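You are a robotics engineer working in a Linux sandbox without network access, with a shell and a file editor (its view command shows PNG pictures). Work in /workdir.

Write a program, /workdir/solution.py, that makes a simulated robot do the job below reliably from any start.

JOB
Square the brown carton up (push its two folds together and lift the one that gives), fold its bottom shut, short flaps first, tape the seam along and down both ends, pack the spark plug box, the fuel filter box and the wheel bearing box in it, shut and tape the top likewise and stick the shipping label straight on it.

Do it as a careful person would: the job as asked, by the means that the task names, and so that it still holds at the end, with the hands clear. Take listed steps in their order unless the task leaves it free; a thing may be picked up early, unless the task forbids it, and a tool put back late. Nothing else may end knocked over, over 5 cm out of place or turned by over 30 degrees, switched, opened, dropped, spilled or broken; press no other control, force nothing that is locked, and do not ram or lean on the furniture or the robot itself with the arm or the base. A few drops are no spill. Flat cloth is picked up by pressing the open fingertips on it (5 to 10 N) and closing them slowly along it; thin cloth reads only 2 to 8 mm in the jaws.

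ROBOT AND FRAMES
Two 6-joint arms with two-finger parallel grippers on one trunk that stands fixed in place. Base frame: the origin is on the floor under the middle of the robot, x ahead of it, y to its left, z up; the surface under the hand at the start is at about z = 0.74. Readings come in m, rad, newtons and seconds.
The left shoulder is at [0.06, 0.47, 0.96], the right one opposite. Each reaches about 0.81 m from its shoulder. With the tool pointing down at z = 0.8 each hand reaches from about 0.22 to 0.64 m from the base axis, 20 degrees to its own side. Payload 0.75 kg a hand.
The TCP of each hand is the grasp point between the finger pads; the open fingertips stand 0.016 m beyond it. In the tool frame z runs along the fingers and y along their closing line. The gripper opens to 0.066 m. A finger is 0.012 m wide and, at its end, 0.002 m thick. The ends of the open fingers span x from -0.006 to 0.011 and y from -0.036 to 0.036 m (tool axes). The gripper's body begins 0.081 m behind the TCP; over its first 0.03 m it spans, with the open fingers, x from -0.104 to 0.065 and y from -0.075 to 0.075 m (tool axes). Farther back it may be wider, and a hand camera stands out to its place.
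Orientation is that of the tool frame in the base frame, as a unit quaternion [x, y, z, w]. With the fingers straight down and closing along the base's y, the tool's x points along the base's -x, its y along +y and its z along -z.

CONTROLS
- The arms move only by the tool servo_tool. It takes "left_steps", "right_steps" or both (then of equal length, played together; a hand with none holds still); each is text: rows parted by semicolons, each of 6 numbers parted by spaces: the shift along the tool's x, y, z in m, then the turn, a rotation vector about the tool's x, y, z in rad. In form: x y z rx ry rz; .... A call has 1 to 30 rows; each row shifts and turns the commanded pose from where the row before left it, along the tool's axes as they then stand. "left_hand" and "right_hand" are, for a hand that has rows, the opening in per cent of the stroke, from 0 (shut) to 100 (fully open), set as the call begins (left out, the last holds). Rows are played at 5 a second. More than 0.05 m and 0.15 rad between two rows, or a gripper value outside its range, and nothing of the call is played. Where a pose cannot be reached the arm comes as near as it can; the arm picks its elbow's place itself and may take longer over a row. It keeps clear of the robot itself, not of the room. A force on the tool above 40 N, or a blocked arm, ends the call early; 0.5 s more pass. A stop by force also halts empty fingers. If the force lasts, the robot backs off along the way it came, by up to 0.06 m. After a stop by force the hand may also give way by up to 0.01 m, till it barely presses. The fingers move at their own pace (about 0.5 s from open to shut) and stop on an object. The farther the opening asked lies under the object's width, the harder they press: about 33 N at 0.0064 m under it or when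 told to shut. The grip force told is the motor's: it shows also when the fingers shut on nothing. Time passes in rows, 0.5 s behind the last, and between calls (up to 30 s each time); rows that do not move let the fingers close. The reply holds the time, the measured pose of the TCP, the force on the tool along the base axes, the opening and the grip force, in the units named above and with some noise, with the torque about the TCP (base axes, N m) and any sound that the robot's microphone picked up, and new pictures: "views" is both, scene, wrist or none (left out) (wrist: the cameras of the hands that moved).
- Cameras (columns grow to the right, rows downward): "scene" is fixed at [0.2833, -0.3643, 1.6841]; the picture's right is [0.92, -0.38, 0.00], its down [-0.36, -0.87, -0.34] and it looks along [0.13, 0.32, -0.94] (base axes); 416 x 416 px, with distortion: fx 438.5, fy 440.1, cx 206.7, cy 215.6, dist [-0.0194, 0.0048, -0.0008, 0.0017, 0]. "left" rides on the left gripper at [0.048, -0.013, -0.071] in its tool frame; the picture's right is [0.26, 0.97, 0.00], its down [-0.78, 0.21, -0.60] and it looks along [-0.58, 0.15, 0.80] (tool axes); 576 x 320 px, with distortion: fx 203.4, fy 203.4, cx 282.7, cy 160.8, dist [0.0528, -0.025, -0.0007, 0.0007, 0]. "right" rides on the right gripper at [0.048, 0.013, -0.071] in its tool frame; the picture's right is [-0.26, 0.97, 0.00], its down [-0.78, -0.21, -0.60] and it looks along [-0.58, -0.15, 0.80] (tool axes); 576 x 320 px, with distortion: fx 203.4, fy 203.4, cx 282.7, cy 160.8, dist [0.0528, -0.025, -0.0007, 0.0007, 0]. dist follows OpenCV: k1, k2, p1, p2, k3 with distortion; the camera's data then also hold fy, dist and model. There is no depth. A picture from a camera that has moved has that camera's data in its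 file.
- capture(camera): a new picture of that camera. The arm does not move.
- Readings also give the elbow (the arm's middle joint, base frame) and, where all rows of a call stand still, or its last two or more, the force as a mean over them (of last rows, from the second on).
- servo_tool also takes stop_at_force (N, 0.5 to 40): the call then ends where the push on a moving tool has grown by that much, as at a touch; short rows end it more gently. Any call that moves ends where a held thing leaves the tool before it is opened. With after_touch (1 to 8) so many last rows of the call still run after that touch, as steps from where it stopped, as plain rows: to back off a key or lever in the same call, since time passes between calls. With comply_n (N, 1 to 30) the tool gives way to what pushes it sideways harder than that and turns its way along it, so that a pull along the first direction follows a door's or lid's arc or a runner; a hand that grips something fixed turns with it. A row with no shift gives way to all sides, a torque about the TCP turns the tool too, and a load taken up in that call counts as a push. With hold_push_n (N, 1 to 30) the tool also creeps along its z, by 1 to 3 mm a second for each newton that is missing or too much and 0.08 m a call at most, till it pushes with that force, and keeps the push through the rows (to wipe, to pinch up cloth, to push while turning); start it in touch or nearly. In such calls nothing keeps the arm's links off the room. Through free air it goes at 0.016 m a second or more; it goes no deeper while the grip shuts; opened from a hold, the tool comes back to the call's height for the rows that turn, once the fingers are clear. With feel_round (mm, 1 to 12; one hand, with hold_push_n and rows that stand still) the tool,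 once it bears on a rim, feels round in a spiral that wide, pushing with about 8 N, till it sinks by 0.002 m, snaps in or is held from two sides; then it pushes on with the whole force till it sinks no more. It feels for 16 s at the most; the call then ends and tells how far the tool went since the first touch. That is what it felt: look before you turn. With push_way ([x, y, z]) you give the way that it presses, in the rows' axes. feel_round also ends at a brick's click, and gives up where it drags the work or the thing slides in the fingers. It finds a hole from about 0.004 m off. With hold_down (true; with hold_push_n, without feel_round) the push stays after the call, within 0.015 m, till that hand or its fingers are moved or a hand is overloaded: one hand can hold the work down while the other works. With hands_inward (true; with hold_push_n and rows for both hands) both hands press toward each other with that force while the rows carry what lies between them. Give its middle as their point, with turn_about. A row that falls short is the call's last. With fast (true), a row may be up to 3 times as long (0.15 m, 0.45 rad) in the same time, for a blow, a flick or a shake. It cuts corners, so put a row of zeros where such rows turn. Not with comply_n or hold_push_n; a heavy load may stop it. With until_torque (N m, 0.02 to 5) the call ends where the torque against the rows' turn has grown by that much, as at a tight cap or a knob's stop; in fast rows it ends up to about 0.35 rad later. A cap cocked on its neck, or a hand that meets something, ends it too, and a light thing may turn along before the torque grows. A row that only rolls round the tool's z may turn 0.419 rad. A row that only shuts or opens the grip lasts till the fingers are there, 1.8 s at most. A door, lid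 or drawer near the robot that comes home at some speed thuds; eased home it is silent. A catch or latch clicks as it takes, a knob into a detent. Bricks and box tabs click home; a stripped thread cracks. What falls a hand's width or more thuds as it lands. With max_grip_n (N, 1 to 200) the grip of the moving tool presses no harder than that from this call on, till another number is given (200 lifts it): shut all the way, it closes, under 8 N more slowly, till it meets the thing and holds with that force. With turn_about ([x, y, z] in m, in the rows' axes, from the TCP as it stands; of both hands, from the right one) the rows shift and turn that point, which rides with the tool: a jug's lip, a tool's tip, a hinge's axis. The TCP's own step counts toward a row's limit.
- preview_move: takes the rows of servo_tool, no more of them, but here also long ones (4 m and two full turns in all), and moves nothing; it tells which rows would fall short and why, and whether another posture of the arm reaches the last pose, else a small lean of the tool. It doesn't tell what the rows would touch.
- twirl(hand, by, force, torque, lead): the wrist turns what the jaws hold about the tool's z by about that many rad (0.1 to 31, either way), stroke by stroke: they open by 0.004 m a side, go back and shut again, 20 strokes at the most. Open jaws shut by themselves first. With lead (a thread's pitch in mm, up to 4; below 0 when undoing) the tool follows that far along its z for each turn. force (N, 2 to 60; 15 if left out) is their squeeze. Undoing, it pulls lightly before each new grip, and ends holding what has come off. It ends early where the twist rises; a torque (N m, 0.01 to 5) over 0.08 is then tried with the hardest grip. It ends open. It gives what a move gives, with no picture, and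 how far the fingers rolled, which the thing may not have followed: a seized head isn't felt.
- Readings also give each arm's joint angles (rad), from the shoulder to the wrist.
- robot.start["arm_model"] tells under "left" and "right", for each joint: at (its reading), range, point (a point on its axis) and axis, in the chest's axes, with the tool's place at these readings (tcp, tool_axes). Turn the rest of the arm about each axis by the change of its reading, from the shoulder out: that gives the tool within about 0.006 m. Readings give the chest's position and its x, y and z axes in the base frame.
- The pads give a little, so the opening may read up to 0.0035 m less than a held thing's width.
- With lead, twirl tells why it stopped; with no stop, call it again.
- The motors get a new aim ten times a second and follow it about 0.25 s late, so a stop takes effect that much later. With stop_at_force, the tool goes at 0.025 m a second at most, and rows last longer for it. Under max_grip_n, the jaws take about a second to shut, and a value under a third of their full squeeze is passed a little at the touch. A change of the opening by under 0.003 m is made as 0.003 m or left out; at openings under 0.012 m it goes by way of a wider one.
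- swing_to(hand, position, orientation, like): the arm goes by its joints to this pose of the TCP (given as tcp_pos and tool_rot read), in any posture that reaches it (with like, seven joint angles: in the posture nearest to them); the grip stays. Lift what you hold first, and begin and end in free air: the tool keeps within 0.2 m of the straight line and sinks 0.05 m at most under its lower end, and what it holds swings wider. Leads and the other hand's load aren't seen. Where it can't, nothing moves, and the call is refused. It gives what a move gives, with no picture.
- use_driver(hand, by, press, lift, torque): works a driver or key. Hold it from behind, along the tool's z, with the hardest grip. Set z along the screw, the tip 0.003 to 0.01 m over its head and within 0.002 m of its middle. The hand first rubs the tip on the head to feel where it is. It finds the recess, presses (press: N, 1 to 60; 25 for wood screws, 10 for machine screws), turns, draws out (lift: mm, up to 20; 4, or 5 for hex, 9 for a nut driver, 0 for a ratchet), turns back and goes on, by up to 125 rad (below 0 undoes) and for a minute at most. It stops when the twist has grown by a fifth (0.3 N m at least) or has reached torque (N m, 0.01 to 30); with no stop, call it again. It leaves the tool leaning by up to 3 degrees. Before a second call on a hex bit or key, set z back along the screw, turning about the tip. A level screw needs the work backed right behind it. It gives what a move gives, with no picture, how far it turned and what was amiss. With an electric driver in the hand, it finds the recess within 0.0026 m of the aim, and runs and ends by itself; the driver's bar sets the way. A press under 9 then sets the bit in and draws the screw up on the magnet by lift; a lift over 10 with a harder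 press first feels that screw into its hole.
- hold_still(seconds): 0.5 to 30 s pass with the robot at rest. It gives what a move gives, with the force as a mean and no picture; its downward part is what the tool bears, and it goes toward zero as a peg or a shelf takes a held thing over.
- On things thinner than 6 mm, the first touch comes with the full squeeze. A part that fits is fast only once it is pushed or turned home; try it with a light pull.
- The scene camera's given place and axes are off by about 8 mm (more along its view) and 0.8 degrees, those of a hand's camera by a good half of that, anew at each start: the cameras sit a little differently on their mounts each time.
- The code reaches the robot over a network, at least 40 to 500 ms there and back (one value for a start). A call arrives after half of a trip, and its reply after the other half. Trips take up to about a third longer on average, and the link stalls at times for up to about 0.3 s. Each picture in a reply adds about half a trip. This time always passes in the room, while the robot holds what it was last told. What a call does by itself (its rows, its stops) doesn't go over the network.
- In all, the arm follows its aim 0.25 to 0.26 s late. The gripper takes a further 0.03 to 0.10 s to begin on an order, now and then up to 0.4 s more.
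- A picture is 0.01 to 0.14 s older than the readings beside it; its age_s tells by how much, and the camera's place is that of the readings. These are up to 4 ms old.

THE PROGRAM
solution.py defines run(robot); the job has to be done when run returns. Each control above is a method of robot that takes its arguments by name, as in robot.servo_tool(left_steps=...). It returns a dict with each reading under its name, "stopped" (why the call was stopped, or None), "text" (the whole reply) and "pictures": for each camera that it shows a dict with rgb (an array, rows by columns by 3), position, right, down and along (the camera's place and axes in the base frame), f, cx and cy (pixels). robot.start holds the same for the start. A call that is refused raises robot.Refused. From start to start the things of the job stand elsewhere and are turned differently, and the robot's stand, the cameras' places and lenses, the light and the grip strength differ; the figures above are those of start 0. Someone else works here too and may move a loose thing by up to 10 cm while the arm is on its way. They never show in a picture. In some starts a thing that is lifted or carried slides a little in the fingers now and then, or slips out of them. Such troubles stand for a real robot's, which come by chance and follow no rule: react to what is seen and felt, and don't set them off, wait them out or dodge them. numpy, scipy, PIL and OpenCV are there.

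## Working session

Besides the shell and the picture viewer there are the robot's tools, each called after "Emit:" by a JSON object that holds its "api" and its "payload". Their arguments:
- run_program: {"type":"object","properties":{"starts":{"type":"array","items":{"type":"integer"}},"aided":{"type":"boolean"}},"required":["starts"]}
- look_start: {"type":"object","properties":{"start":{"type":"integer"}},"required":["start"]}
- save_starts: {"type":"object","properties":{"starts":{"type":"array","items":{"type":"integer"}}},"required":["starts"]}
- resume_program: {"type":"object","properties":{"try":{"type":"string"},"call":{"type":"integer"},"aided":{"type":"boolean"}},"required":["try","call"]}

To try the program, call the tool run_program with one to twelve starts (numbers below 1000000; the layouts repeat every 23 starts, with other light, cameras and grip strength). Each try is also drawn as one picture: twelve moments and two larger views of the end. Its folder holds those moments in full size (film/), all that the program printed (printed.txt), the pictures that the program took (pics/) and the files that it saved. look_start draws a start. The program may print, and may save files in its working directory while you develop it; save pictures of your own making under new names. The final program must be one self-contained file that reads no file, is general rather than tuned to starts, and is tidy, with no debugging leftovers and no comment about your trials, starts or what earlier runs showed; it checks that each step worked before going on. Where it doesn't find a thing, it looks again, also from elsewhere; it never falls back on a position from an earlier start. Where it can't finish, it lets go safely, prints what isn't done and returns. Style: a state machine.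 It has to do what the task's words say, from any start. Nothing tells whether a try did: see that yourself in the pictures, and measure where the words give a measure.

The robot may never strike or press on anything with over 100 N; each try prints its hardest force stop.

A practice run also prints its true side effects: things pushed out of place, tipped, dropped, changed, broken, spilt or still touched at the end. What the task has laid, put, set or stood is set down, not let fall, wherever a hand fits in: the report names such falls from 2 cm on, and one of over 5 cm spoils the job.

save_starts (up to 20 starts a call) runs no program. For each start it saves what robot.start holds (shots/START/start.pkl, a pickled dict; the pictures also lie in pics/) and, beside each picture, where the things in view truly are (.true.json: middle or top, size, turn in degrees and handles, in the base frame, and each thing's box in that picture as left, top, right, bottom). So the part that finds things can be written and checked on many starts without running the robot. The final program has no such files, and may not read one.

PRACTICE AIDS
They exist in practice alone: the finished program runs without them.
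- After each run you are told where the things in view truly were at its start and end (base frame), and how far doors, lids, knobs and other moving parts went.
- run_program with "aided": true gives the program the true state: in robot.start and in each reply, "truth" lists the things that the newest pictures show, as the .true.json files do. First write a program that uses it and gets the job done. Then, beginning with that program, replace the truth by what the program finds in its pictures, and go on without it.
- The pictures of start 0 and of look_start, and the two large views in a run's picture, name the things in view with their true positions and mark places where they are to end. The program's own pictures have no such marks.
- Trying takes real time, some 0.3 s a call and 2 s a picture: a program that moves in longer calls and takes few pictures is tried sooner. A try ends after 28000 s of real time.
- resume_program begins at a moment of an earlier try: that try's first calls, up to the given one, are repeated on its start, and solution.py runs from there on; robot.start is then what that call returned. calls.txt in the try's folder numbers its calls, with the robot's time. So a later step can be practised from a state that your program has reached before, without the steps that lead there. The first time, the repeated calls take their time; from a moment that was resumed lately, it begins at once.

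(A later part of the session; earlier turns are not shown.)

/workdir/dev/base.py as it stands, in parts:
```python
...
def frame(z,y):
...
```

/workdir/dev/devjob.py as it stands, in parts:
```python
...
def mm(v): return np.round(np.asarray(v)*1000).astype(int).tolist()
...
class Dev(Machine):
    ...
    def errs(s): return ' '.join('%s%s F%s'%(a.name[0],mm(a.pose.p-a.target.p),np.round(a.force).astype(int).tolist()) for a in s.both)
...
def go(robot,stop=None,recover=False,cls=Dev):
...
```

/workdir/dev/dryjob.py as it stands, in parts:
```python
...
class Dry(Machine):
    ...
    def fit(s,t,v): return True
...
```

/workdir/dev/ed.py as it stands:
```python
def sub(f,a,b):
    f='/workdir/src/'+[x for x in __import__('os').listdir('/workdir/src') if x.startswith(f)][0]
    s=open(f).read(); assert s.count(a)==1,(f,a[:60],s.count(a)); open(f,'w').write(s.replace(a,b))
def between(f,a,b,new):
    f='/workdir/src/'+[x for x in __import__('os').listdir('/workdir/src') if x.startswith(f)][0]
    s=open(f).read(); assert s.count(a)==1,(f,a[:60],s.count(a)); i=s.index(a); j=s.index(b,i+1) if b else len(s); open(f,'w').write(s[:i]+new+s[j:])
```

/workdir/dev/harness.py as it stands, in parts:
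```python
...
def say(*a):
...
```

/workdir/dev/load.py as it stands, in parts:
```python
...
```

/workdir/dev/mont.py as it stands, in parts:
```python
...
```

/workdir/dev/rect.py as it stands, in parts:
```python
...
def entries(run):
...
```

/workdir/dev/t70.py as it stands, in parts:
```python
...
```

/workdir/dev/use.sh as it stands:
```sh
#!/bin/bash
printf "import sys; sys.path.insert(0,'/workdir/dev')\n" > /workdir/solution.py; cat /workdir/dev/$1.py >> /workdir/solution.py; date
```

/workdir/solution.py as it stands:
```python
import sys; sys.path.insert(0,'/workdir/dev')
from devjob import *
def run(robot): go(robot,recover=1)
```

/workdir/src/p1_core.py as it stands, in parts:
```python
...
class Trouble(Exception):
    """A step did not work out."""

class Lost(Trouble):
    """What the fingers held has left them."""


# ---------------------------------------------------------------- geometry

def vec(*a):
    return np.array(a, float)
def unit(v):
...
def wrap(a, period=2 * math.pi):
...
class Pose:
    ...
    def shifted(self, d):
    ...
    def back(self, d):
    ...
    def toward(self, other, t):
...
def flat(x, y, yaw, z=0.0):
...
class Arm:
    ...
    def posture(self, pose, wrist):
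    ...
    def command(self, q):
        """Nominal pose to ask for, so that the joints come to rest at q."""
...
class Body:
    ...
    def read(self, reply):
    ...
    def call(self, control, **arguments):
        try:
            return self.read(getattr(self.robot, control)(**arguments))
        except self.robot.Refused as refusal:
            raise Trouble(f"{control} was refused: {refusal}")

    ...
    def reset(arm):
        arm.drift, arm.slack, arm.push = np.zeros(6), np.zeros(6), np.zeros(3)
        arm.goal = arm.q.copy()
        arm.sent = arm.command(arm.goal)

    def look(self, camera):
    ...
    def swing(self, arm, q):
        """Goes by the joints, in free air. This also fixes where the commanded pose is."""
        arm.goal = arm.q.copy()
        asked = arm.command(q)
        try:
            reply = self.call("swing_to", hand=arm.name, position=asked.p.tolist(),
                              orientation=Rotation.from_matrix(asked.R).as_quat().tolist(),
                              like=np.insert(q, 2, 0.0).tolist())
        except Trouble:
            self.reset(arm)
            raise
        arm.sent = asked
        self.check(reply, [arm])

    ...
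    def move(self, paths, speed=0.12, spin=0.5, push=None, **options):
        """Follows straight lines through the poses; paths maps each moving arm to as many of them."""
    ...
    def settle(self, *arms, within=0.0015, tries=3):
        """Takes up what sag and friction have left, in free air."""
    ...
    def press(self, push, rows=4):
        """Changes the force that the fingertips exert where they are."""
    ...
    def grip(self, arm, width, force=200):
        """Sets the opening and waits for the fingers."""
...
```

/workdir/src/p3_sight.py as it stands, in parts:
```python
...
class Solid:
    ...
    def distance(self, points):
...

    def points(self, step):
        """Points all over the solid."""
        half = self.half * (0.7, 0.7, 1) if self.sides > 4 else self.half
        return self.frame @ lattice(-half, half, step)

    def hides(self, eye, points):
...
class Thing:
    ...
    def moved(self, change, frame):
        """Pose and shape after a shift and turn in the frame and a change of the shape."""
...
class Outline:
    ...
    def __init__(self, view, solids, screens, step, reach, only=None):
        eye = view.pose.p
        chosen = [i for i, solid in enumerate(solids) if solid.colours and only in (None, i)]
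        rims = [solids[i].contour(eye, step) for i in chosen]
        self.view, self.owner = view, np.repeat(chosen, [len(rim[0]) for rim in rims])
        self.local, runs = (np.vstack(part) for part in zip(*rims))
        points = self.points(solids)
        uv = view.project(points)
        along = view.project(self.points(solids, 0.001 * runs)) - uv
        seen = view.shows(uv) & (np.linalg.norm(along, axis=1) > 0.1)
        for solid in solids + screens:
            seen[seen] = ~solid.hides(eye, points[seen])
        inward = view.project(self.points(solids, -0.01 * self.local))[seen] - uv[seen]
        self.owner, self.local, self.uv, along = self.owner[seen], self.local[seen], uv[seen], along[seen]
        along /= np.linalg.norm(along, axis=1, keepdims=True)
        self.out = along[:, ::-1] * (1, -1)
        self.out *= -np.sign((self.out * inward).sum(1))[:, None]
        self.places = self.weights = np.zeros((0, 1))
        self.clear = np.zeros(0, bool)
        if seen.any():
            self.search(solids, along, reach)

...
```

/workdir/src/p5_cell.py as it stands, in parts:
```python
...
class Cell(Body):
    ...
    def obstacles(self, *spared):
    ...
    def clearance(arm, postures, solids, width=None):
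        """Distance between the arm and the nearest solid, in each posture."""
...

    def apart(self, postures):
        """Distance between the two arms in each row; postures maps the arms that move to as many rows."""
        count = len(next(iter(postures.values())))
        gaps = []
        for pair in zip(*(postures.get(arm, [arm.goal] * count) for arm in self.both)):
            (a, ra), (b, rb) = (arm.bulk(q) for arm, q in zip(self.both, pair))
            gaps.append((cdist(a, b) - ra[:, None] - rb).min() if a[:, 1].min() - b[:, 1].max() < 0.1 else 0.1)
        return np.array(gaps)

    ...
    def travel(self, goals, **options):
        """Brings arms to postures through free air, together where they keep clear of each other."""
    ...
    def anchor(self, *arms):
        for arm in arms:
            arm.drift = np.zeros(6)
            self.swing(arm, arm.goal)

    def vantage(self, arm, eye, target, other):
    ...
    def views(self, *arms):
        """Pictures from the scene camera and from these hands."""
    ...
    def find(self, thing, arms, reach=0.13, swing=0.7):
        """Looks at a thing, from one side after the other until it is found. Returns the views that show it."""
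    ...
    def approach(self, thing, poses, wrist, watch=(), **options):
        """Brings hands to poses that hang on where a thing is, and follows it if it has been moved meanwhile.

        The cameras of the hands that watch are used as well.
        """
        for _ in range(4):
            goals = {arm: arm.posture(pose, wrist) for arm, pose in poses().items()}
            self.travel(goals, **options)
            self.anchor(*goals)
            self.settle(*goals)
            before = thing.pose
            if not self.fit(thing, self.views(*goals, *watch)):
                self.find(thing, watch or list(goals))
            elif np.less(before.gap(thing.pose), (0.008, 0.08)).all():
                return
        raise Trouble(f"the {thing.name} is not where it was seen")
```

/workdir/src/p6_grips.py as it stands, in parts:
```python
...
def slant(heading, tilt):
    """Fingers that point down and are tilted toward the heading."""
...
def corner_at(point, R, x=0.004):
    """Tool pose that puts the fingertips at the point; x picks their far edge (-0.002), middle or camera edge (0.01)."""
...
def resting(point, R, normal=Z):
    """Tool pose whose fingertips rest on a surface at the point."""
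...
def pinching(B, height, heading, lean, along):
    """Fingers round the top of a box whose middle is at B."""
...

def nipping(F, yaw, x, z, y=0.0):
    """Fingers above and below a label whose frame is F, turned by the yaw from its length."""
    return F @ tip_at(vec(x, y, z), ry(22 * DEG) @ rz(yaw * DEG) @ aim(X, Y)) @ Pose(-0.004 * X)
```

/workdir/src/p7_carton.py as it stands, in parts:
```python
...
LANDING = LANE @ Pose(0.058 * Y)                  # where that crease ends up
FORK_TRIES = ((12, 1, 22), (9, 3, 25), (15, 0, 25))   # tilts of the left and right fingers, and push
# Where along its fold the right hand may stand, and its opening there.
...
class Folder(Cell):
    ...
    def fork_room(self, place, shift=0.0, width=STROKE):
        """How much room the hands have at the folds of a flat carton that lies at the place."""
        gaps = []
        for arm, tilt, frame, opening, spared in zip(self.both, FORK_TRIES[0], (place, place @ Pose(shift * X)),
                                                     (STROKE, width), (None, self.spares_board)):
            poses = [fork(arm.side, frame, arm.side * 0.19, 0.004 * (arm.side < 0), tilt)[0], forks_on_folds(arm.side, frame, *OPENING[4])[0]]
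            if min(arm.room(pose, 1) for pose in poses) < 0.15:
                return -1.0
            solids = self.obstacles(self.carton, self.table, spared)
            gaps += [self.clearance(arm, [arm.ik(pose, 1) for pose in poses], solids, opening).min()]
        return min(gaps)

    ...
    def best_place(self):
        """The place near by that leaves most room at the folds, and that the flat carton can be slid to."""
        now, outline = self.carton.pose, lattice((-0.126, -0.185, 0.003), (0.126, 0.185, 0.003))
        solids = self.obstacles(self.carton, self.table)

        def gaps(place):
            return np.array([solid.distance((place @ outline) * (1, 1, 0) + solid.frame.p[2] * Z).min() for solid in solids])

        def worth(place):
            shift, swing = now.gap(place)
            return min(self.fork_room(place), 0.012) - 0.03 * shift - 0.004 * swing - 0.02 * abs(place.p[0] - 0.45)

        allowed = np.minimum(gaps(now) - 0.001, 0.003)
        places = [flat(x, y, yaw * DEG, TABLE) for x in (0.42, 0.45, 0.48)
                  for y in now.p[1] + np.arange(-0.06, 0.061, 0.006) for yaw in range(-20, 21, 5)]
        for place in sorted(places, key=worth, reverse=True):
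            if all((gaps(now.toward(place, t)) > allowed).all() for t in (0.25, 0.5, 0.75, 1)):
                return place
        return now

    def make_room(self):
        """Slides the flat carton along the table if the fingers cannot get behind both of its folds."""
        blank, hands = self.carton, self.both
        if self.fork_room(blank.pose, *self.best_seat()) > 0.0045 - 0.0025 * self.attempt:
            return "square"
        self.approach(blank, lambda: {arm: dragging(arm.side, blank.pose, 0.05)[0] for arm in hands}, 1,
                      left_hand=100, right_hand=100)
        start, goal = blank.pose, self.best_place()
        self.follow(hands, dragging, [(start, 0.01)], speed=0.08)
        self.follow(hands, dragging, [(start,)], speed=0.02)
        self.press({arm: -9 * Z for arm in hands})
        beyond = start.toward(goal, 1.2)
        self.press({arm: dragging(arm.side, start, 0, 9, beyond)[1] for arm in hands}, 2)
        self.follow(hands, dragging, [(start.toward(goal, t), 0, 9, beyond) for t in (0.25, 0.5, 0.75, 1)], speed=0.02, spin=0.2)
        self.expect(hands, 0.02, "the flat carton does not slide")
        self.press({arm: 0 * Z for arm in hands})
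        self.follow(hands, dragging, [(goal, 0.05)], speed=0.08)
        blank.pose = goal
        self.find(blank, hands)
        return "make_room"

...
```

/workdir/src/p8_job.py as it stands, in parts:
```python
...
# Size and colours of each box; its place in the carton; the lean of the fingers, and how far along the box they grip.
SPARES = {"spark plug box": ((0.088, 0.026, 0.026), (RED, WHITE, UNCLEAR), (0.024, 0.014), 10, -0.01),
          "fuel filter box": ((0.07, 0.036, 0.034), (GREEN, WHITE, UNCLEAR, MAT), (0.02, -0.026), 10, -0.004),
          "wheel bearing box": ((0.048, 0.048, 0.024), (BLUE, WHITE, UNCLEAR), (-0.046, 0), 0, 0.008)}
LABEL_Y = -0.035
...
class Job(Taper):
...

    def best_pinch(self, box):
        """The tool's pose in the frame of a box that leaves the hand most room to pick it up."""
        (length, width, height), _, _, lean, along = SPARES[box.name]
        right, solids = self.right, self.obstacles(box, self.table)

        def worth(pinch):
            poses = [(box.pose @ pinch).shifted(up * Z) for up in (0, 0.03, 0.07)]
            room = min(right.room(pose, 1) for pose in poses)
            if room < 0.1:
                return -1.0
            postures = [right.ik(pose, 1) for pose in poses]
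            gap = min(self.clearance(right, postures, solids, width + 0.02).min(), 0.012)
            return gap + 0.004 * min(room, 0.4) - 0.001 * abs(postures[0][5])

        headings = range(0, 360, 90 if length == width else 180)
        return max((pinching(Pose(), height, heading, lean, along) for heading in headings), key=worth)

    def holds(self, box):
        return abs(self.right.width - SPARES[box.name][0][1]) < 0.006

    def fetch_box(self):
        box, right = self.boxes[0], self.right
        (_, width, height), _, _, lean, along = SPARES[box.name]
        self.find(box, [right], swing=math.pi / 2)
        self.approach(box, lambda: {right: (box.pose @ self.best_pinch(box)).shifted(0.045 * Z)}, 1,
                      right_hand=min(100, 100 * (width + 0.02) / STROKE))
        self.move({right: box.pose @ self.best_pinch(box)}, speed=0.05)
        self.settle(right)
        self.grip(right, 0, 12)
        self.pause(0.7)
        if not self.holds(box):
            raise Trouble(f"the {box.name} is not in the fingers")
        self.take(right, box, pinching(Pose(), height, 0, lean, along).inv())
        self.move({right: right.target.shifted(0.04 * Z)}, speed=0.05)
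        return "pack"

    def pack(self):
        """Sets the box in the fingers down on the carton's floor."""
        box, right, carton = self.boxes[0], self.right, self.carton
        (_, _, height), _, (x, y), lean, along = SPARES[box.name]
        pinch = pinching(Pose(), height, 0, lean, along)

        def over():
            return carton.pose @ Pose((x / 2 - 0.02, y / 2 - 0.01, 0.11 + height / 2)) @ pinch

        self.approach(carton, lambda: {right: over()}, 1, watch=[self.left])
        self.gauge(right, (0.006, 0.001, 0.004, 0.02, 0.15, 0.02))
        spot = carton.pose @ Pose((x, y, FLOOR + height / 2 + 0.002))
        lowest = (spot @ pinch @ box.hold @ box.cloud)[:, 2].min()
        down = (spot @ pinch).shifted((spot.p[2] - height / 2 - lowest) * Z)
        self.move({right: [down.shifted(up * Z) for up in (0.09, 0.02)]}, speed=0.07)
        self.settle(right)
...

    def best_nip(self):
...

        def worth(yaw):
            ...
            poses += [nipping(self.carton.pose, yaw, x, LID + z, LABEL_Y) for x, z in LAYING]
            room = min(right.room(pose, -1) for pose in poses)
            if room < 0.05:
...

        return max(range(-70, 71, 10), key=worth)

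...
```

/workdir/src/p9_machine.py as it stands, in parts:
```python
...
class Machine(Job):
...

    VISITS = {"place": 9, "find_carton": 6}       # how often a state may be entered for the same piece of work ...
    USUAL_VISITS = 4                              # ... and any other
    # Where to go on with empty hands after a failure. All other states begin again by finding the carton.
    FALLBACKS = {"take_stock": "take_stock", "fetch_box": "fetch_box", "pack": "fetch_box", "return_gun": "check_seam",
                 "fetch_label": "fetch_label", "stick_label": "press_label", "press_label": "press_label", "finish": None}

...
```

```bash
cd /workdir/dev; cp -r ../src /workdir/dev/src_bak_110; python3 - <<'E'
from ed import *
# 1 outline
sub('p3',"""            seen[seen] = ~solid.hides(eye, points[seen])
""","""            seen[seen] = ~solid.hides(eye, points[seen])
        beyond = self.points(solids, 0.1 * self.local)
        for solid in solids:
            seen &= solid.distance(beyond) > 0.001          # no edge shows where one solid runs on into the next
""")
# 2 refusal
sub('p1','''class Lost(Trouble):
    """What the fingers held has left them."""
''','''class Lost(Trouble):
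    """What the fingers held has left them."""


class Refusal(Trouble):
    """The robot did not take a call, and nothing has moved."""
''')
sub('p1','raise Trouble(f"{control} was refused','raise Refusal(f"{control} was refused')
sub('p1',"""        arm.goal = arm.q.copy()
        asked = arm.command(q)
""","""        before, arm.goal = (arm.goal, arm.slack), arm.q.copy()
        asked = arm.command(q)
""")
sub('p1',"""        except Trouble:
            self.reset(arm)
            raise
""","""        except Refusal:
            arm.goal, arm.slack = before
            raise
""")
sub('p5',"""        for arm in arms:
            arm.drift = np.zeros(6)
            self.swing(arm, arm.goal)
""","""        \"\"\"Takes out the small errors that many rows leave in the commanded pose.\"\"\"
        for arm in arms:
            arm.drift = np.zeros(6)
            with suppress(Refusal):
                self.swing(arm, arm.goal)
""")
# 3 approach
between('p5',"        for _ in range(4):\n            goals = {arm: arm.posture","        raise Trouble(f\"the {thing.name} is not where","""        stayed = False
        for _ in range(4):
            goals = {arm: arm.posture(pose, wrist) for arm, pose in poses().items()}
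            self.travel(goals, **options)
            self.anchor(*goals)
            self.settle(*goals)
            before = thing.pose
            sure = self.fit(thing, self.views(*goals, *watch)) or stayed
            if not sure:
                self.find(thing, watch or list(goals))
            stayed = np.less(before.gap(thing.pose), (0.008, 0.08)).all()
            if sure and stayed:
                return
""")
sub('p5',"""    def apart(self, postures):""","""    def leeway(self, arm, poses, wrist, solids, width, angle=0.1):
        \"\"\"Least distance between the arm and the solids in the poses; -1 if a joint comes within the angle of its stop.\"\"\"
        if min(arm.room(pose, wrist) for pose in poses) < angle:
            return -1.0
        return self.clearance(arm, [arm.ik(pose, wrist) for pose in poses], solids, width).min()

    def best_slide(self, thing, places, worth):
        \"\"\"The worthiest of the places that a thing can be slid to without meeting another.\"\"\"
        now, solids = thing.pose, self.obstacles(thing, self.table)

        def gaps(place):
            return np.array([solid.offset(place @ thing.cloud).min() for solid in solids])

        allowed = np.minimum(gaps(now) - 0.001, 0.005)
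        for place in sorted(places, key=worth, reverse=True):
            if all((gaps(now.toward(place, t)) > allowed).all() for t in (0.25, 0.5, 0.75, 1)):
                return place
        raise Trouble(f"the {thing.name} cannot be slid anywhere")

    def apart(self, postures):""")
sub('p3',"""    def points(self, step):""","""    def offset(self, points):
        \"\"\"Distance to the points as it looks from above.\"\"\"
        return self.distance(points * (1, 1, 0) + self.frame.p[2] * Z)

    def points(self, step):""")
between('p7',"            if min(arm.room(pose, 1) for pose in poses) < 0.15:","        return min(gaps)","""            gaps.append(self.leeway(arm, poses, 1, self.obstacles(self.carton, self.table, spared), opening, 0.15))
""")
between('p7',"        now, outline = self.carton.pose","    def make_room","""        now = self.carton.pose

        def worth(place):
            shift, swing = now.gap(place)
            return min(self.fork_room(place), 0.012) - 0.03 * shift - 0.004 * swing - 0.02 * abs(place.p[0] - 0.45)

        return self.best_slide(self.carton, [flat(x, y, yaw * DEG, TABLE) for x in (0.42, 0.45, 0.48)
                                             for y in now.p[1] + np.arange(-0.06, 0.061, 0.006) for yaw in range(-20, 21, 5)], worth)

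""")
sub('p7',"((12, 1, 22), (9, 3, 25), (15, 0, 25))   #","((10, 2, 24), (9, 3, 26), (12, 1, 22))   #")
between('p8',"    def best_pinch(self, box):","    def holds(","""    def best_pinch(self, box, place):
        \"\"\"The best pose of the tool to pick up a box that lies at the place, and the room that the hand has there.\"\"\"
        (length, width, height), _, _, lean, along = SPARES[box.name]
        right, solids = self.right, self.obstacles(box, self.table)
        poses = [pinching(place, height, heading, lean, along) for heading in range(0, 360, 90 if length == width else 180)]
        gaps = [self.leeway(right, [pose.shifted(up * Z) for up in (0, 0.03, 0.07)], 1, solids, width + 0.02) for pose in poses]

        def worth(pose, gap):
            return gap if gap < 0 else min(gap, 0.012) + 0.004 * min(right.room(pose, 1), 0.4) - 0.001 * abs(right.ik(pose, 1)[5])

        return max(zip(poses, gaps), key=lambda choice: worth(*choice))

""")
between('p8',"    def fetch_box(self):","        self.settle(right)\n        self.grip(right, 0, 12)","""    def fetch_box(self):
        \"\"\"Picks the next box up by its top.\"\"\"
        box, right = self.boxes[0], self.right
        (_, width, height), _, _, lean, along = SPARES[box.name]

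        def pinch():
            pose, gap = self.best_pinch(box, box.pose)
            if gap < 0:
                raise Trouble(f"there is no room for the fingers beside the {box.name}")
            return pose

        if self.attempt:
            for other in self.boxes[1:]:
                with suppress(Trouble):
                    self.find(other, [right], swing=math.pi / 2)
        self.find(box, [right], swing=math.pi / 2)
        if self.best_pinch(box, box.pose)[1] < 0.002:
            return "free_box"
        self.approach(box, lambda: {right: pinch().shifted(0.045 * Z)}, 1, right_hand=min(100, 100 * (width + 0.02) / STROKE))
        self.move({right: pinch()}, speed=0.05)
""")
sub('p8','''    def pack(self):''','''    def free_box(self):
        """Slides a box that lies too close to something out into the open, with the fingertips on its top."""
        box, right, board = self.boxes[0], self.right, self.spares_board.solids[0]
        height, solids = SPARES[box.name][0][2], self.obstacles(box, self.table)

        def touching(place, lean, out=0.0):
            return resting(place.p + height / 2 * Z, slant(*lean)).back(out)

        def room(place, lean):
            return self.leeway(right, [touching(place, lean, out) for out in (0, 0.025, 0.05)], 1, solids, 0.014, 0.3)

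        def worth(place):
            overhang = np.clip(board.offset(place @ box.cloud).max(), 0, 0.008)
            return min(self.best_pinch(box, place)[1], room(place, lean), 0.012) - overhang - 0.05 * place.gap(start)[0]

        lean = max(itertools.product(range(0, 360, 30), (15, 30, 45)), key=lambda lean: min(room(box.pose, lean), 0.015))
        if room(box.pose, lean) < 0:
            raise Trouble(f"the {box.name} lies where the fingers cannot get at it")
        self.approach(box, lambda: {right: touching(box.pose, lean, 0.05)}, 1, right_hand=20)
        start = box.pose
        goal = self.best_slide(box, [start.shifted(reach * rz(heading * DEG) @ X) for reach in (0.02, 0.035, 0.05, 0.07)
                                     for heading in range(0, 360, 20)], worth)
        self.move({right: touching(start, lean, 0.012)}, speed=0.05)
        self.move({right: touching(start, lean)}, speed=0.02)
        self.press({right: -7 * Z})
        self.press({right: 7 * (0.4 * unit(goal.p - start.p) - Z)}, 2)
        self.move({right: touching(goal, lean)}, speed=0.02)
        self.press({right: 0 * Z})
        self.move({right: touching(goal, lean, 0.05)}, speed=0.06)
        box.pose = goal
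        return "fetch_box"

    def pack(self):''')
between('p8',"            room = min(right.room(pose, -1) for pose in poses)","        return max(range(-70","""            gap, room = self.leeway(right, poses, -1, solids, 0.03, 0.05), min(right.room(pose, -1) for pose in poses)
            return min(gap, 0.02) + 0.05 * min(room, 0.2) - 0.00005 * abs(yaw)

""")
sub('p9','VISITS = {"place": 9, "find_carton": 6}       #','VISITS = {"place": 9, "find_carton": 8, "fetch_box": 8}      #')
sub('p9','"pack": "fetch_box", "return_gun"','"free_box": "fetch_box", "pack": "fetch_box",\n                 "return_gun"')
E
python3 t70.py 111_start53 092 carton 97 98 99;  python3 t70.py 111_start53 092 carton 101 102 103; cat dry2.sh; sed -n 1,60p dryjob.py; ls ../runs/111_start64/*.pkl
```

```text
(np.float64(0.625), np.int64(192))
[0.21 0.03 0.08] 113 147 315
[0.29 0.05 0.08] 9 23 118
[0.23 0.1  0.11] 0 27 130
(np.float64(0.7962382445141066), np.int64(319))
[0.21 0.03 0.08] 111 143 315
[0.29 0.05 0.08] 72 91 205
[0.23 0.1  0.11] 69 85 217
#!/bin/bash
cd /workdir; python3 dev/dryjob.py 0 2 4 6 7 > v/d1.txt 2>&1 & python3 dev/dryjob.py 8 9 10 15 18 > v/d2.txt 2>&1; wait; cat v/d1.txt v/d2.txt | grep -E "${1:-.}"
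"""python3 dev/dryjob.py starts... : kinematic dry run of the whole job with a collision audit"""
import sys; sys.path.insert(0,'/workdir/dev')
import load, traceback
from load import *
WD=pickle.load(open('/workdir/dev/worlds.pkl','rb'))
def line(): return [f.lineno for f in traceback.extract_stack() if 'p7' in f.filename or 'p8' in f.filename or 'p9' in f.filename][0]
PIV=float(os.environ.get("PIV",5))
if os.environ.get('TOP'): x,y,h=map(float,os.environ['TOP'].split(',')); WORK['top']=flat(x,y,h*DEG,TABLE)
if os.environ.get('PACK'): x,y,h=map(float,os.environ['PACK'].split(',')); WORK['packing']=flat(x,y,h*DEG,TABLE)
OFF=[float(v) for v in os.environ.get('OFF','0,0,0').split(',')]
load.refine=lambda t,*a:(0,0)
class Robot:
    class Refused(Exception): pass
class Dry(Machine):
    def call(s,control,**kw):
        s.t+=0.8+0.2*max([kw[k].count(';')+1 for k in kw if k.endswith('_steps')] or [0])+kw.get('seconds',0)
        for h,a in s.arms.items():
            a.q=a.goal.copy()
            if h+'_hand' in kw: a.width=kw[h+'_hand']*STROKE/100
        s.heard+=['rip']
        if s.state=='fetch_gun' and kw.get('left_hand')==0: s.left.width=0.022
        if s.state=='fetch_box' and kw.get('right_hand')==0: s.right.width=SPARES[s.boxes[0].name][0][1]
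        return {}
    def look(s,camera): s.pics+=1; s.t+=0.3
    def fit(s,t,v): return True
    def tape_in(s,v): return np.ones(len(SEAM))
    def whiteness(s,v,p): return 1.0
    def gauge(s,arm,*sp):
        if arm is s.left: arm.held.hold=about(0.01*Z,ry(-PIV*DEG))@GUN_GRIP.inv(); arm.held.pose=arm.pose@arm.held.hold
    def play(s,joints,push=None,**o):
        for a,Q in joints.items():
            w=o.get(a.name+'_hand'); 
            for t in s.things:
                if t.hold: continue
                if t.name in ('carton','flat carton') and s.state in ('square','stand_up','lay_down','place','make_room') and not s.free: continue
                D=s.clearance(a,Q,t.solids); d=D.min(); k=(s.state+s.end[0],a.name[0],t.name+'*'*s.free)
                if d<s.audit.get(k,0.025 if t.name=='stand' else 0.012): s.audit[k]=d; s.where[k]=(Q[D.argmin()].copy(),a.width,line())
            r=min(min(*(q-a.LIMITS[:,0]),*(a.LIMITS[:,1]-q)) for q in Q); k=(s.state+s.end[0],a.name[0],'room')
            if r/DEG/1000<s.audit.get(k,0.008): s.audit[k]=r/DEG/1000
            b=min(abs(q[4]) for q in Q)/DEG; k=(s.state+s.end[0],a.name[0],'q4')
            if not s.free and b/1000<s.audit.get(k,0.018): s.audit[k]=b/1000
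            b=min(q[2] for q in Q)/DEG-11.2; k=(s.state+s.end[0],a.name[0],'bend')
            if b/1000<s.audit.get(k,0.04): s.audit[k]=b/1000
        d=s.apart(joints).min(); k=(s.state+s.end[0],'','apart')
        if d<s.audit.get(k,0.02): s.audit[k]=d; s.where[k]=(0,0,line())
        Job.play(s,joints,push,**o)
    def stand_up(s):
        r=Job.stand_up(s)
        if s.end=='top': K=s.carton.pose; s.carton.pose=Pose(K.p+(OFF[0],OFF[1],0),rz(OFF[2]*DEG)@K.R)
        return r
    def astray(s,leeway): return Job.astray(s,leeway*(3 if s.bench is WORK['packing'] and not os.environ.get('REPLACE') else 1))
    def sweep(s,*a,**k): s.free=1; Job.sweep(s,*a,**k); s.free=0
def world(n):
    b,st,_=pickle.load(open('/workdir/runs/077_start%d/cal.pkl'%n,'rb')); e=readlog('/workdir/runs/077_start%d'%n)[-1]; r=Robot(); r.start=e
    j=Dry(r); j.t=j.pics=j.free=0; j.audit={}; j.where={}; w=WD[n]
    for h,a in j.arms.items(): a.errors=b.arms[h].errors; a.seat=b.arms[h].seat; a.q=REST.copy(); j.reset(a)
    load.survey=lambda body:(st.slabs,[],0)
    def spot(t,*a):
        t.pose=Pose(*w[{'spark plug box':'red','fuel filter box':'green','wheel bearing box':'blue'}.get(t.name,t.name)]); return True
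    j.spot=spot; return j
../runs/111_start64/ck_044_make_room.pkl
../runs/111_start64/ck_044_square.pkl
../runs/111_start64/ck_072_stand_up.pkl
../runs/111_start64/ck_093_place.pkl
../runs/111_start64/ck_093_splay.pkl
../runs/111_start64/ck_110_fold_short.pkl
../runs/111_start64/ck_110_place.pkl
../runs/111_start64/ck_136_fold_long.pkl
../runs/111_start64/ck_158_fetch_gun.pkl
../runs/111_start64/ck_174_tape.pkl
../runs/111_start64/ck_216_return_gun.pkl
../runs/111_start64/ck_225_check_seam.pkl
../runs/111_start64/ck_230_lay_down.pkl
../runs/111_start64/ck_252_stand_up.pkl
../runs/111_start64/ck_252_turn_to_top.pkl
../runs/111_start64/ck_274_place.pkl
../runs/111_start64/ck_274_splay.pkl
../runs/111_start64/ck_293_fetch_box.pkl
../runs/111_start64/ck_293_place.pkl
../runs/111_start64/ck_305_pack.pkl
../runs/111_start64/ck_321_fetch_box.pkl
../runs/111_start64/ck_321_place.pkl
../runs/111_start64/ck_335_pack.pkl
../runs/111_start64/ck_352_fetch_box.pkl
../runs/111_start64/ck_352_place.pkl
../runs/111_start64/ck_365_pack.pkl
../runs/111_start64/ck_384_fold_short.pkl
../runs/111_start64/ck_384_place.pkl
../runs/111_start64/ck_405_fold_long.pkl
../runs/111_start64/ck_433_place.pkl
../runs/111_start64/ck_451_fold_long.pkl
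../runs/111_start64/ck_451_place.pkl
../runs/111_start64/ck_471_fetch_gun.pkl
../runs/111_start64/ck_489_tape.pkl
../runs/111_start64/ck_530_return_gun.pkl
../runs/111_start64/ck_540_check_seam.pkl
../runs/111_start64/ck_545_fetch_label.pkl
../runs/111_start64/ck_563_stick_label.pkl
../runs/111_start64/ck_579_press_label.pkl
../runs/111_start64/ck_613_finish.pkl
../runs/111_start64/log.pkl
```

```bash
cd /workdir; cat > dev/f14.py <<'E'
from devjob import *
class T(Dev):
    def shove(s,box,goal,lean):
        r=s.right; h=SPARES[box.name][0][2]; s.find(box,[r],swing=1.5)
        tc=lambda P,out=0.0: resting(P.p+h/2*Z,slant(*lean)).back(out)
        s.approach(box,lambda:{r:tc(box.pose,0.05)},1,right_hand=20); st=box.pose; goal=Pose(goal,st.R)
        s.move({r:tc(st,0.012)},speed=0.05); s.move({r:tc(st)},speed=0.02); s.press({r:-7*Z}); s.press({r:7*(0.4*unit(goal.p-st.p)-Z)},2)
        say('pressed',s.errs()); s.move({r:tc(goal)},speed=0.02); say('dragged',s.errs()); s.press({r:0*Z}); s.move({r:tc(goal,0.05)},speed=0.06)
        box.pose=goal; say('goal',mm(goal.p)); s.find(box,[r],swing=1.5)
    def fetch_box(s):
        if not getattr(s,'shoved',0):
            s.shoved=1; red,green,blue=s.boxes; F=s.feeder.pose; h=F.yaw/DEG
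            g=F.inv()@green.pose.p; s.shove(green,F@vec(-0.059-0.018-0.007,-0.02,g[2]),(h,48))
            b=F.inv()@blue.pose.p; s.shove(red,F@vec(b[0]-0.024-0.013-0.005,b[1]-0.02,b[2]+0.001),(h+60,15))
        return super().fetch_box()
    def best_slide(s,t,places,worth):
        t0=time.time(); g=super().best_slide(t,places,worth); say('slide',mm(g.p-t.pose.p),'worth %.4f'%worth(g),'%.1fs'%(time.time()-t0)); return g
def run(robot): go(robot,lambda s:s.state=='fold_short',recover=2,cls=T)
E
dev/use.sh f14
```

```text
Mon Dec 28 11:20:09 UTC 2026
```

Emit:
{"api": "resume_program", "payload": {"try": "111_start64", "call": 293, "aided": true}}

```text
start 64: the program ran to its end; ended at 616 s after 143 calls; force stops 0; side effects: none; picture: runs/112_start64/film.png
truly, at the start (base frame, m): spark plug box middle [0.295, -0.321, 0.759], turned -88.0 degrees; brown carton inside top [0.361, 0.114, 0.818], turned -102.0 degrees; fuel filter box middle [0.371, -0.343, 0.763], turned -88.0 degrees; wheel bearing box middle [0.371, -0.233, 0.758], turned -88.0 degrees; shipping label middle [0.499, -0.302, 0.821], turned -88.0 degrees; brown carton front bottom flap middle [0.318, 0.123, 0.742], turned to 0.0 degrees (shut 90.0, open 0.0); brown carton left bottom flap middle [0.329, 0.157, 0.748], turned to 0.0 degrees (shut 90.0, open 0.0); brown carton back bottom flap middle [0.286, -0.023, 0.751], turned to 0.0 degrees (shut 90.0, open 0.0); brown carton left wall middle [0.412, 0.139, 0.748], turned to 2.0 degrees (shut 90.0, open 0.0); brown carton back wall middle [0.373, -0.042, 0.751], turned to 178.0 degrees (shut 90.0, open 0.0); brown carton front top flap middle [0.492, 0.085, 0.742], turned to 0.0 degrees (shut 90.0, open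 0.0); brown carton left top flap middle [0.495, 0.12, 0.748], turned to 0.0 degrees (shut 90.0, open 0.0); brown carton back top flap middle [0.46, -0.061, 0.751], turned to 0.0 degrees (shut 90.0, open 0.0); spares board middle [0.418, -0.286, 0.743], turned -88.0 degrees; label feeder middle [0.525, -0.301, 0.783], turned -88.0 degrees; red tape gun middle [0.501, 0.345, 0.775], turned 2.0 degrees
truly, at the end (base frame, m): brown carton middle [0.312, 0.092, 0.792], turned 22.0 degrees; spark plug box middle [0.362, 0.044, 0.76], turned 24.0 degrees; brown carton inside top [0.341, 0.021, 0.748], turned 22.0 degrees; fuel filter box middle [0.373, 0.005, 0.763], turned -157.0 degrees; wheel bearing box middle [0.304, 0.004, 0.77], turned -68.0 degrees; shipping label middle [0.499, -0.302, 0.821], turned -88.0 degrees; brown carton left top flap middle [0.24, -0.02, 0.877], turned to 0.2 degrees (shut 90.0, open 0.0); brown carton back top flap middle [0.388, -0.08, 0.86], turned to -63.2 degrees (shut 90.0, open 0.0); brown carton front top flap middle [0.3, 0.124, 0.86], turned to -63.9 degrees (shut 90.0, open 0.0); brown carton right top flap middle [0.447, 0.064, 0.877], turned to 0.3 degrees (shut 90.0, open 0.0); brown carton back wall middle [0.376, -0.048, 0.792], turned to 92.5 degrees (shut 90.0, open 0.0); brown carton left wall middle [0.24, -0.02, 0.792], turned to 87.5 degrees (shut 90.0, open 0.0); brown carton left bottom flap middle [0.275, -0.004, 0.746], turned to 89.9 degrees (shut 90.0, open 0.0); brown carton back bottom flap middle [0.361, -0.013, 0.742], turned to 90.2 degrees (shut 90.0, open 0.0); brown carton front bottom flap middle [0.327, 0.057, 0.742], turned to 90.2 degrees (shut 90.0, open 0.0); brown carton right wall middle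 [0.448, 0.064, 0.792], turned to 87.5 degrees (shut 90.0, open 0.0)
truly, parts that move: brown carton front bottom flap turns from 90 (shut) to 0 (open) degrees: 0 at the start, -44.7 to 90.3 on the way, 90.2 at the end; brown carton left bottom flap turns from 90 (shut) to 0 (open) degrees: 0 at the start, 0 to 153.4 on the way, 89.9 at the end; brown carton back bottom flap turns from 90 (shut) to 0 (open) degrees: 0 at the start, -41.5 to 90.3 on the way, 90.2 at the end; brown carton left wall turns from 90 (shut) to 0 (open) degrees: 2 at the start, 2 to 135 on the way, 87.5 at the end; brown carton back wall turns from 90 (shut) to 0 (open) degrees: 178 at the start, 45 to 178 on the way, 92.5 at the end; brown carton front top flap turns from 90 (shut) to 0 (open) degrees: 0 at the start, -114.9 to 1.1 on the way, -63.9 at the end; brown carton left top flap turns from 90 (shut) to 0 (open) degrees: 0 at the start, 0 to 0.2 on the way, 0.2 at the end; brown carton back top flap turns from 90 (shut) to 0 (open) degrees: 0 at the start, -113.5 to 2.3 on the way, -63.2 at the end
Not done: shut and tape its top; stick the label straight on it.
```

```bash
cd /workdir; grep -v "fit carton" runs/112_start64/log.txt | cut -c1-150; ls runs/112_start64/p*.png | tail -12 | xargs -n1 basename | tr '\n' ' '
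```

```text
RESUMED (np.float64(0.0), '111_start64', 'ck_293_fetch_box.pkl')
== fetch_box top call 293 t454
 296 fit fuel f NO v2 0.73/11 d3,2.2 [372, -342, 763] h-89.8 TRUE [371, -343, 763] y-88
 296 fit fuel f NO v2 0.58/12 d2,0.8 [372, -342, 763] h-89.5 TRUE [371, -343, 763] y-88
 299 fit fuel f ok v2 0.86/138 d1,0.2 [370, -342, 763] h-87.7 TRUE [371, -343, 763] y-88
 303 fit fuel f ok v2 0.67/155 d0,0.8 [370, -342, 763] h-86.9 TRUE [371, -343, 763] y-88
pressed l[-2, 2, 0] F[3, -4, -3] r[1, -1, -1] F[-5, -2, 4]
dragged l[-2, 2, 0] F[4, -3, -2] r[-3, -2, -4] F[-6, -4, 3]
goal [441, -323, 763]
 313 fit fuel f NO v2 0.43/69 d36,1.2 [477, -323, 763] h-88.1 TRUE [369, -343, 763] y-87
 313 fit fuel f ok v2 0.96/100 d1,2.0 [369, -342, 763] h-87.1 TRUE [369, -343, 763] y-87
 316 fit spark  ok v2 0.80/69 d1,0.9 [295, -320, 759] h93.1 TRUE [295, -321, 759] y-88
 320 fit spark  ok v2 0.75/69 d1,1.5 [294, -319, 759] h91.6 TRUE [295, -321, 759] y-88
pressed l[-3, 2, 1] F[1, -1, -1] r[-2, -1, -1] F[-6, -4, 8]
dragged l[-3, 2, 1] F[2, 0, -1] r[2, 1, 0] F[-5, -6, 6]
goal [329, -253, 759]
 330 fit spark  NO v2 0.00/69 d15,2.9 [318, -243, 759] h94.5 TRUE [312, -300, 759] y-79
 330 fit spark  ok v2 0.75/44 d4,0.2 [311, -298, 759] h100.8 TRUE [312, -300, 759] y-79
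 333 fit spark  ok v2 0.79/33 d1,0.8 [312, -298, 759] h101.6 TRUE [312, -300, 759] y-79
 338 fit spark  NO v2 0.62/16 d1,0.9 [311, -299, 759] h100.7 TRUE [312, -300, 759] y-79
 341 fit spark  ok v2 0.71/112 d1,0.2 [311, -299, 759] h101.4 TRUE [312, -300, 759] y-79
 348 fit spark  ok v2 0.80/25 d0,0.5 [312, -299, 759] h101.0 TRUE [312, -300, 759] y-79
== pack top call 354 t525
 360 gauge [0, 1, -1] [-0.2, -1.0, 0.9] [] TRUE [0, -2, 1] yaw1 tilt1
== place top call 371 t546
== fetch_box top call 371 t546
 374 fit fuel f ok v2 0.77/43 d1,1.9 [370, -341, 763] h-89.1 TRUE [370, -342, 763] y-87
 381 fit fuel f ok v2 0.94/86 d1,1.9 [369, -341, 763] h-87.2 TRUE [370, -342, 763] y-87
== pack top call 387 t563
 396 gauge [1, 1, -2] [0.1, -0.7, 0.4] [] TRUE [0, -1, 1] yaw-0 tilt1
== place top call 407 t585
== fetch_box top call 407 t585
 410 fit wheel  ok v2 0.97/36 d1,0.1 [371, -231, 758] h91.5 TRUE [371, -232, 758] y-88
 414 fit wheel  ok v2 0.82/38 d0,1.1 [371, -231, 758] h92.6 TRUE [371, -232, 758] y-88
== pack top call 418 t596
 427 gauge [2, 1, -1] [0.0, -3.1, -0.3] [] TRUE [1, -2, 3] yaw-0 tilt4
== place top call 436 t616
STOP before fold_short top call 436 t616
END t616 wall 158 calls 436 undone 2
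p0406_right.png p0409_scene.png p0410_right.png p0413_scene.png p0414_right.png p0424_scene.png p0425_right.png p0426_left.png p0427_right.png p0433_scene.png p0434_left.png p0435_right.png 
```

```bash
cd /workdir; P=runs/112_start64; python3 dev/mont.py v/a.png 1.2 2 $P/p0434_left.png $P/p0435_right.png $P/p0433_scene.png $P/p0406_right.png; cat > dev/t72.py <<'E'
"""final places of the boxes in the carton's frame, and the z miss at set-down"""
from rect import *
for run in sys.argv[1:]:
    run=os.path.basename(run); E=entries(run); cks=sorted(glob.glob('/workdir/runs/%s/ck_*_fold_short.pkl'%run))
    ends=[int(m) for m in __import__('re').findall(r'== pack top call (\d+)',open('/workdir/runs/%s/log.txt'%run).read())]
    if not ends: continue
    T={}
    for n in sorted(E):
        if n>ends[-1]+22: break
        T.update({t['name']:t for t in E[n].get('truth') or []})
    W=[vec(*T['brown carton '+w]['centre']) for w in ('left wall','right wall')]; x=W[1]-W[0]; x*=np.sign(x[0])
    K=flat(*(np.mean(W,0))[:2],math.atan2(x[1],x[0]),0.7475)
    print(run,' '.join('%s %s y%.0f t%.0f'%(b[:5],mm(K.inv()@vec(*T[b]['centre'])),wrap(T[b]['yaw']-K.yaw/DEG,90),T[b]['tilt']) for b in SPARES))
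E
cd dev; python3 t72.py ../runs/107* ../runs/108* ../runs/111_start64 ../runs/112* 2>&1 | cut -c1-150
```

```text
(887, 1386, 3) 4
107_start0 spark [24, 14, 12] y3 t4 fuel  [18, -27, 15] y2 t4 wheel [-47, -1, 11] y1 t0
107_start10 spark [22, 16, 11] y1 t4 fuel  [15, -26, 15] y-0 t4 wheel [-50, -1, 21] y1 t28
107_start14 spark [24, 12, 12] y-1 t4 fuel  [15, -28, 15] y-0 t4 wheel [-49, -2, 11] y1 t0
107_start18 spark [21, 12, 11] y0 t3 fuel  [18, -27, 15] y-1 t4 wheel [-45, -2, 22] y1 t32
107_start19 spark [25, 14, 12] y0 t4 fuel  [17, -26, 15] y0 t4 wheel [-50, -1, 11] y0 t0
107_start4 spark [21, 12, 11] y0 t3 fuel  [15, -26, 15] y-1 t4 wheel [-52, -3, 11] y0 t0
107_start6 spark [23, 14, 11] y1 t4 fuel  [23, -26, 15] y-1 t4 wheel [-41, -3, 23] y1 t35
107_start9 spark [19, 14, 11] y0 t4 fuel  [19, -27, 15] y0 t4 wheel [-51, 1, 22] y0 t29
108_start26 spark [21, 12, 11] y1 t4 fuel  [19, -28, 15] y-1 t4 wheel [-46, 2, 22] y-0 t33
108_start28 spark [21, 13, 11] y-1 t3 fuel  [16, -26, 15] y1 t4 wheel [-47, 1, 22] y-0 t30
108_start31 spark [22, 12, 11] y-1 t4 fuel  [16, -26, 15] y0 t4 wheel [-47, 0, 22] y1 t30
108_start34 spark [23, 12, 12] y1 t4 fuel  [17, -28, 15] y-0 t4 wheel [-46, -2, 11] y1 t0
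108_start36 spark [21, 12, 11] y-1 t3 fuel  [17, -26, 15] y-1 t4 wheel [-51, -3, 11] y0 t0
108_start38 spark [23, 13, 12] y1 t4 fuel  [16, -25, 15] y-1 t4 wheel [-47, 1, 11] y1 t0
108_start39 spark [21, 14, 11] y0 t3 fuel  [18, -29, 15] y-1 t4 wheel [-51, -2, 11] y0 t0
111_start64 spark [21, 11, 11] y-0 t3 fuel  [19, -28, 15] y-0 t4 wheel [-47, -2, 22] y-0 t31
112_start64 spark [25, 14, 12] y2 t4 fuel  [21, -27, 15] y1 t4 wheel [-44, -2, 22] y0 t30
```

View /workdir/v/a.png

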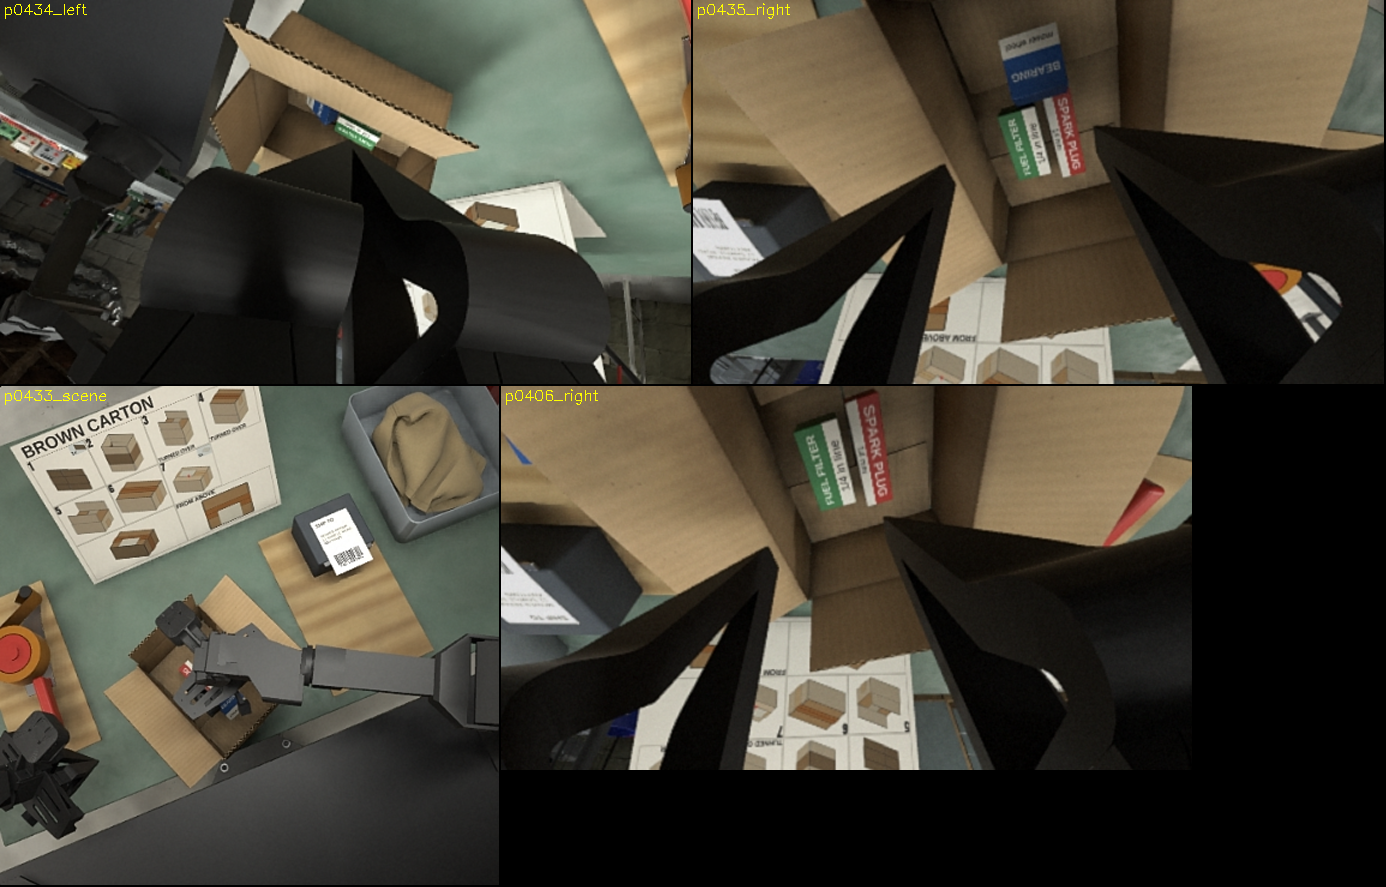

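```bash
cd /workdir/dev; python3 - <<'E'
from ed import *
sub('p8','(0.024, 0.014), 10, -0.01)','(0.034, 0.015), 14, -0.012)')
sub('p8','(0.02, -0.026), 10, -0.004)','(0.027, -0.026), 14, -0.005)')
sub('p8','(-0.046, 0), 0, 0.008)','(-0.047, 0), 0, 0.009)')
sub('p6','''def nipping(''','''def shoving(B, half, heading, roll, way):
    """Fingertips behind a box of this half size that lay at B, when they have pushed it so far toward the heading."""
    point = vec(way - abs(rz(heading * DEG) @ X) @ half, 0, 0.014 - half[2])
    return B @ Pose(R=rz(heading * DEG)) @ corner_at(point, rx(roll * DEG) @ slant(0, 25), -0.002)


def nipping(''')
between('p8','    def free_box(self):','    def pack(self):','''    def free_box(self):
        """Pushes a box that lies too close to something out into the open."""
        box, right, board = self.boxes[0], self.right, self.spares_board
        solids = self.obstacles(box, self.table, board)

        def path(heading, way, roll):
            poses = [shoving(box.pose, box.fixed[0].half, heading, roll, x) for x in (-0.012, way / 3, way / 1.5, way, way - 0.01)]
            return [poses[0].back(0.07), *poses, poses[-1].back(0.07)]

        def room(poses):
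            return min(self.leeway(right, poses, 1, solids, 0.014, 0.15), 0.012)

        def worth(place):
            overhang = np.clip(board.solids[0].offset(place @ box.cloud).max() / 4, 0, 0.008)
            return min(self.best_pinch(box, place)[1], room(paths[place])) - overhang - 0.03 * place.gap(box.pose)[0]

        paths = {box.pose @ Pose(way * rz(heading * DEG) @ X): max((path(heading, way, roll) for roll in (0, 18, -18, 36, -36)), key=room)
                 for heading in range(0, 360, 90) for way in np.arange(0.02, 0.15, 0.02)}
        goal = self.best_slide(box, [place for place in paths if room(paths[place]) > -0.001], worth)
        above, behind, *push, away = paths[goal]
        self.travel({right: right.posture(above, 1)}, right_hand=21)
        self.anchor(right)
        self.move({right: behind}, speed=0.05)
        self.settle(right)
        self.move({right: push}, speed=0.03)
        self.move({right: away}, speed=0.06)
        box.pose = goal
        return "fetch_box"

''')
E
cat > f14.py <<'E'
from devjob import *
class T(Dev):
    def shove(s,box,way):
        r=s.right; s.find(box,[r],swing=1.5); n=np.linalg.norm(way)
        hd=round(math.atan2(*(way@box.pose.R)[1::-1])/DEG/90)*90
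        P=[shoving(box.pose,box.fixed[0].half,hd,0,x) for x in (-0.012,n,n-0.01)]
        s.travel({r:r.posture(P[0].back(0.07),1)},right_hand=21); s.anchor(r); s.move({r:P[0]},speed=0.05); s.settle(r); s.move({r:P[1:]},speed=0.03); s.move({r:P[2].back(0.07)})
        box.pose=box.pose.shifted(way); say('goal',mm(box.pose.p)); s.find(box,[r],swing=1.5)
    def fetch_box(s):
        if not getattr(s,'shoved',0):
            s.shoved=1; red,green,blue=s.boxes; F=s.feeder.pose; loc=lambda b:F.inv()@b.pose.p
            s.shove(green,F.R@X*(-0.059-0.018-0.007-loc(green)[0]))
            s.shove(red,F.R@Y*0.04)
            s.shove(red,F.R@X*(loc(blue)[0]-0.024-0.013-0.008-loc(red)[0]))
        return super().fetch_box()
    def free_box(s): s.t0=time.time(); return super().free_box()
    def best_slide(s,t,places,worth):
        g=super().best_slide(t,places,worth); say('slide',mm(g.p-t.pose.p),'worth %.4f'%worth(g),'%.1fs'%(time.time()-s.t0)); return g
def run(robot): go(robot,lambda s:s.state=='fold_short',recover=2,cls=T)
E
cd ..; dev/use.sh f14
```

```text
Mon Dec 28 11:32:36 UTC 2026
```

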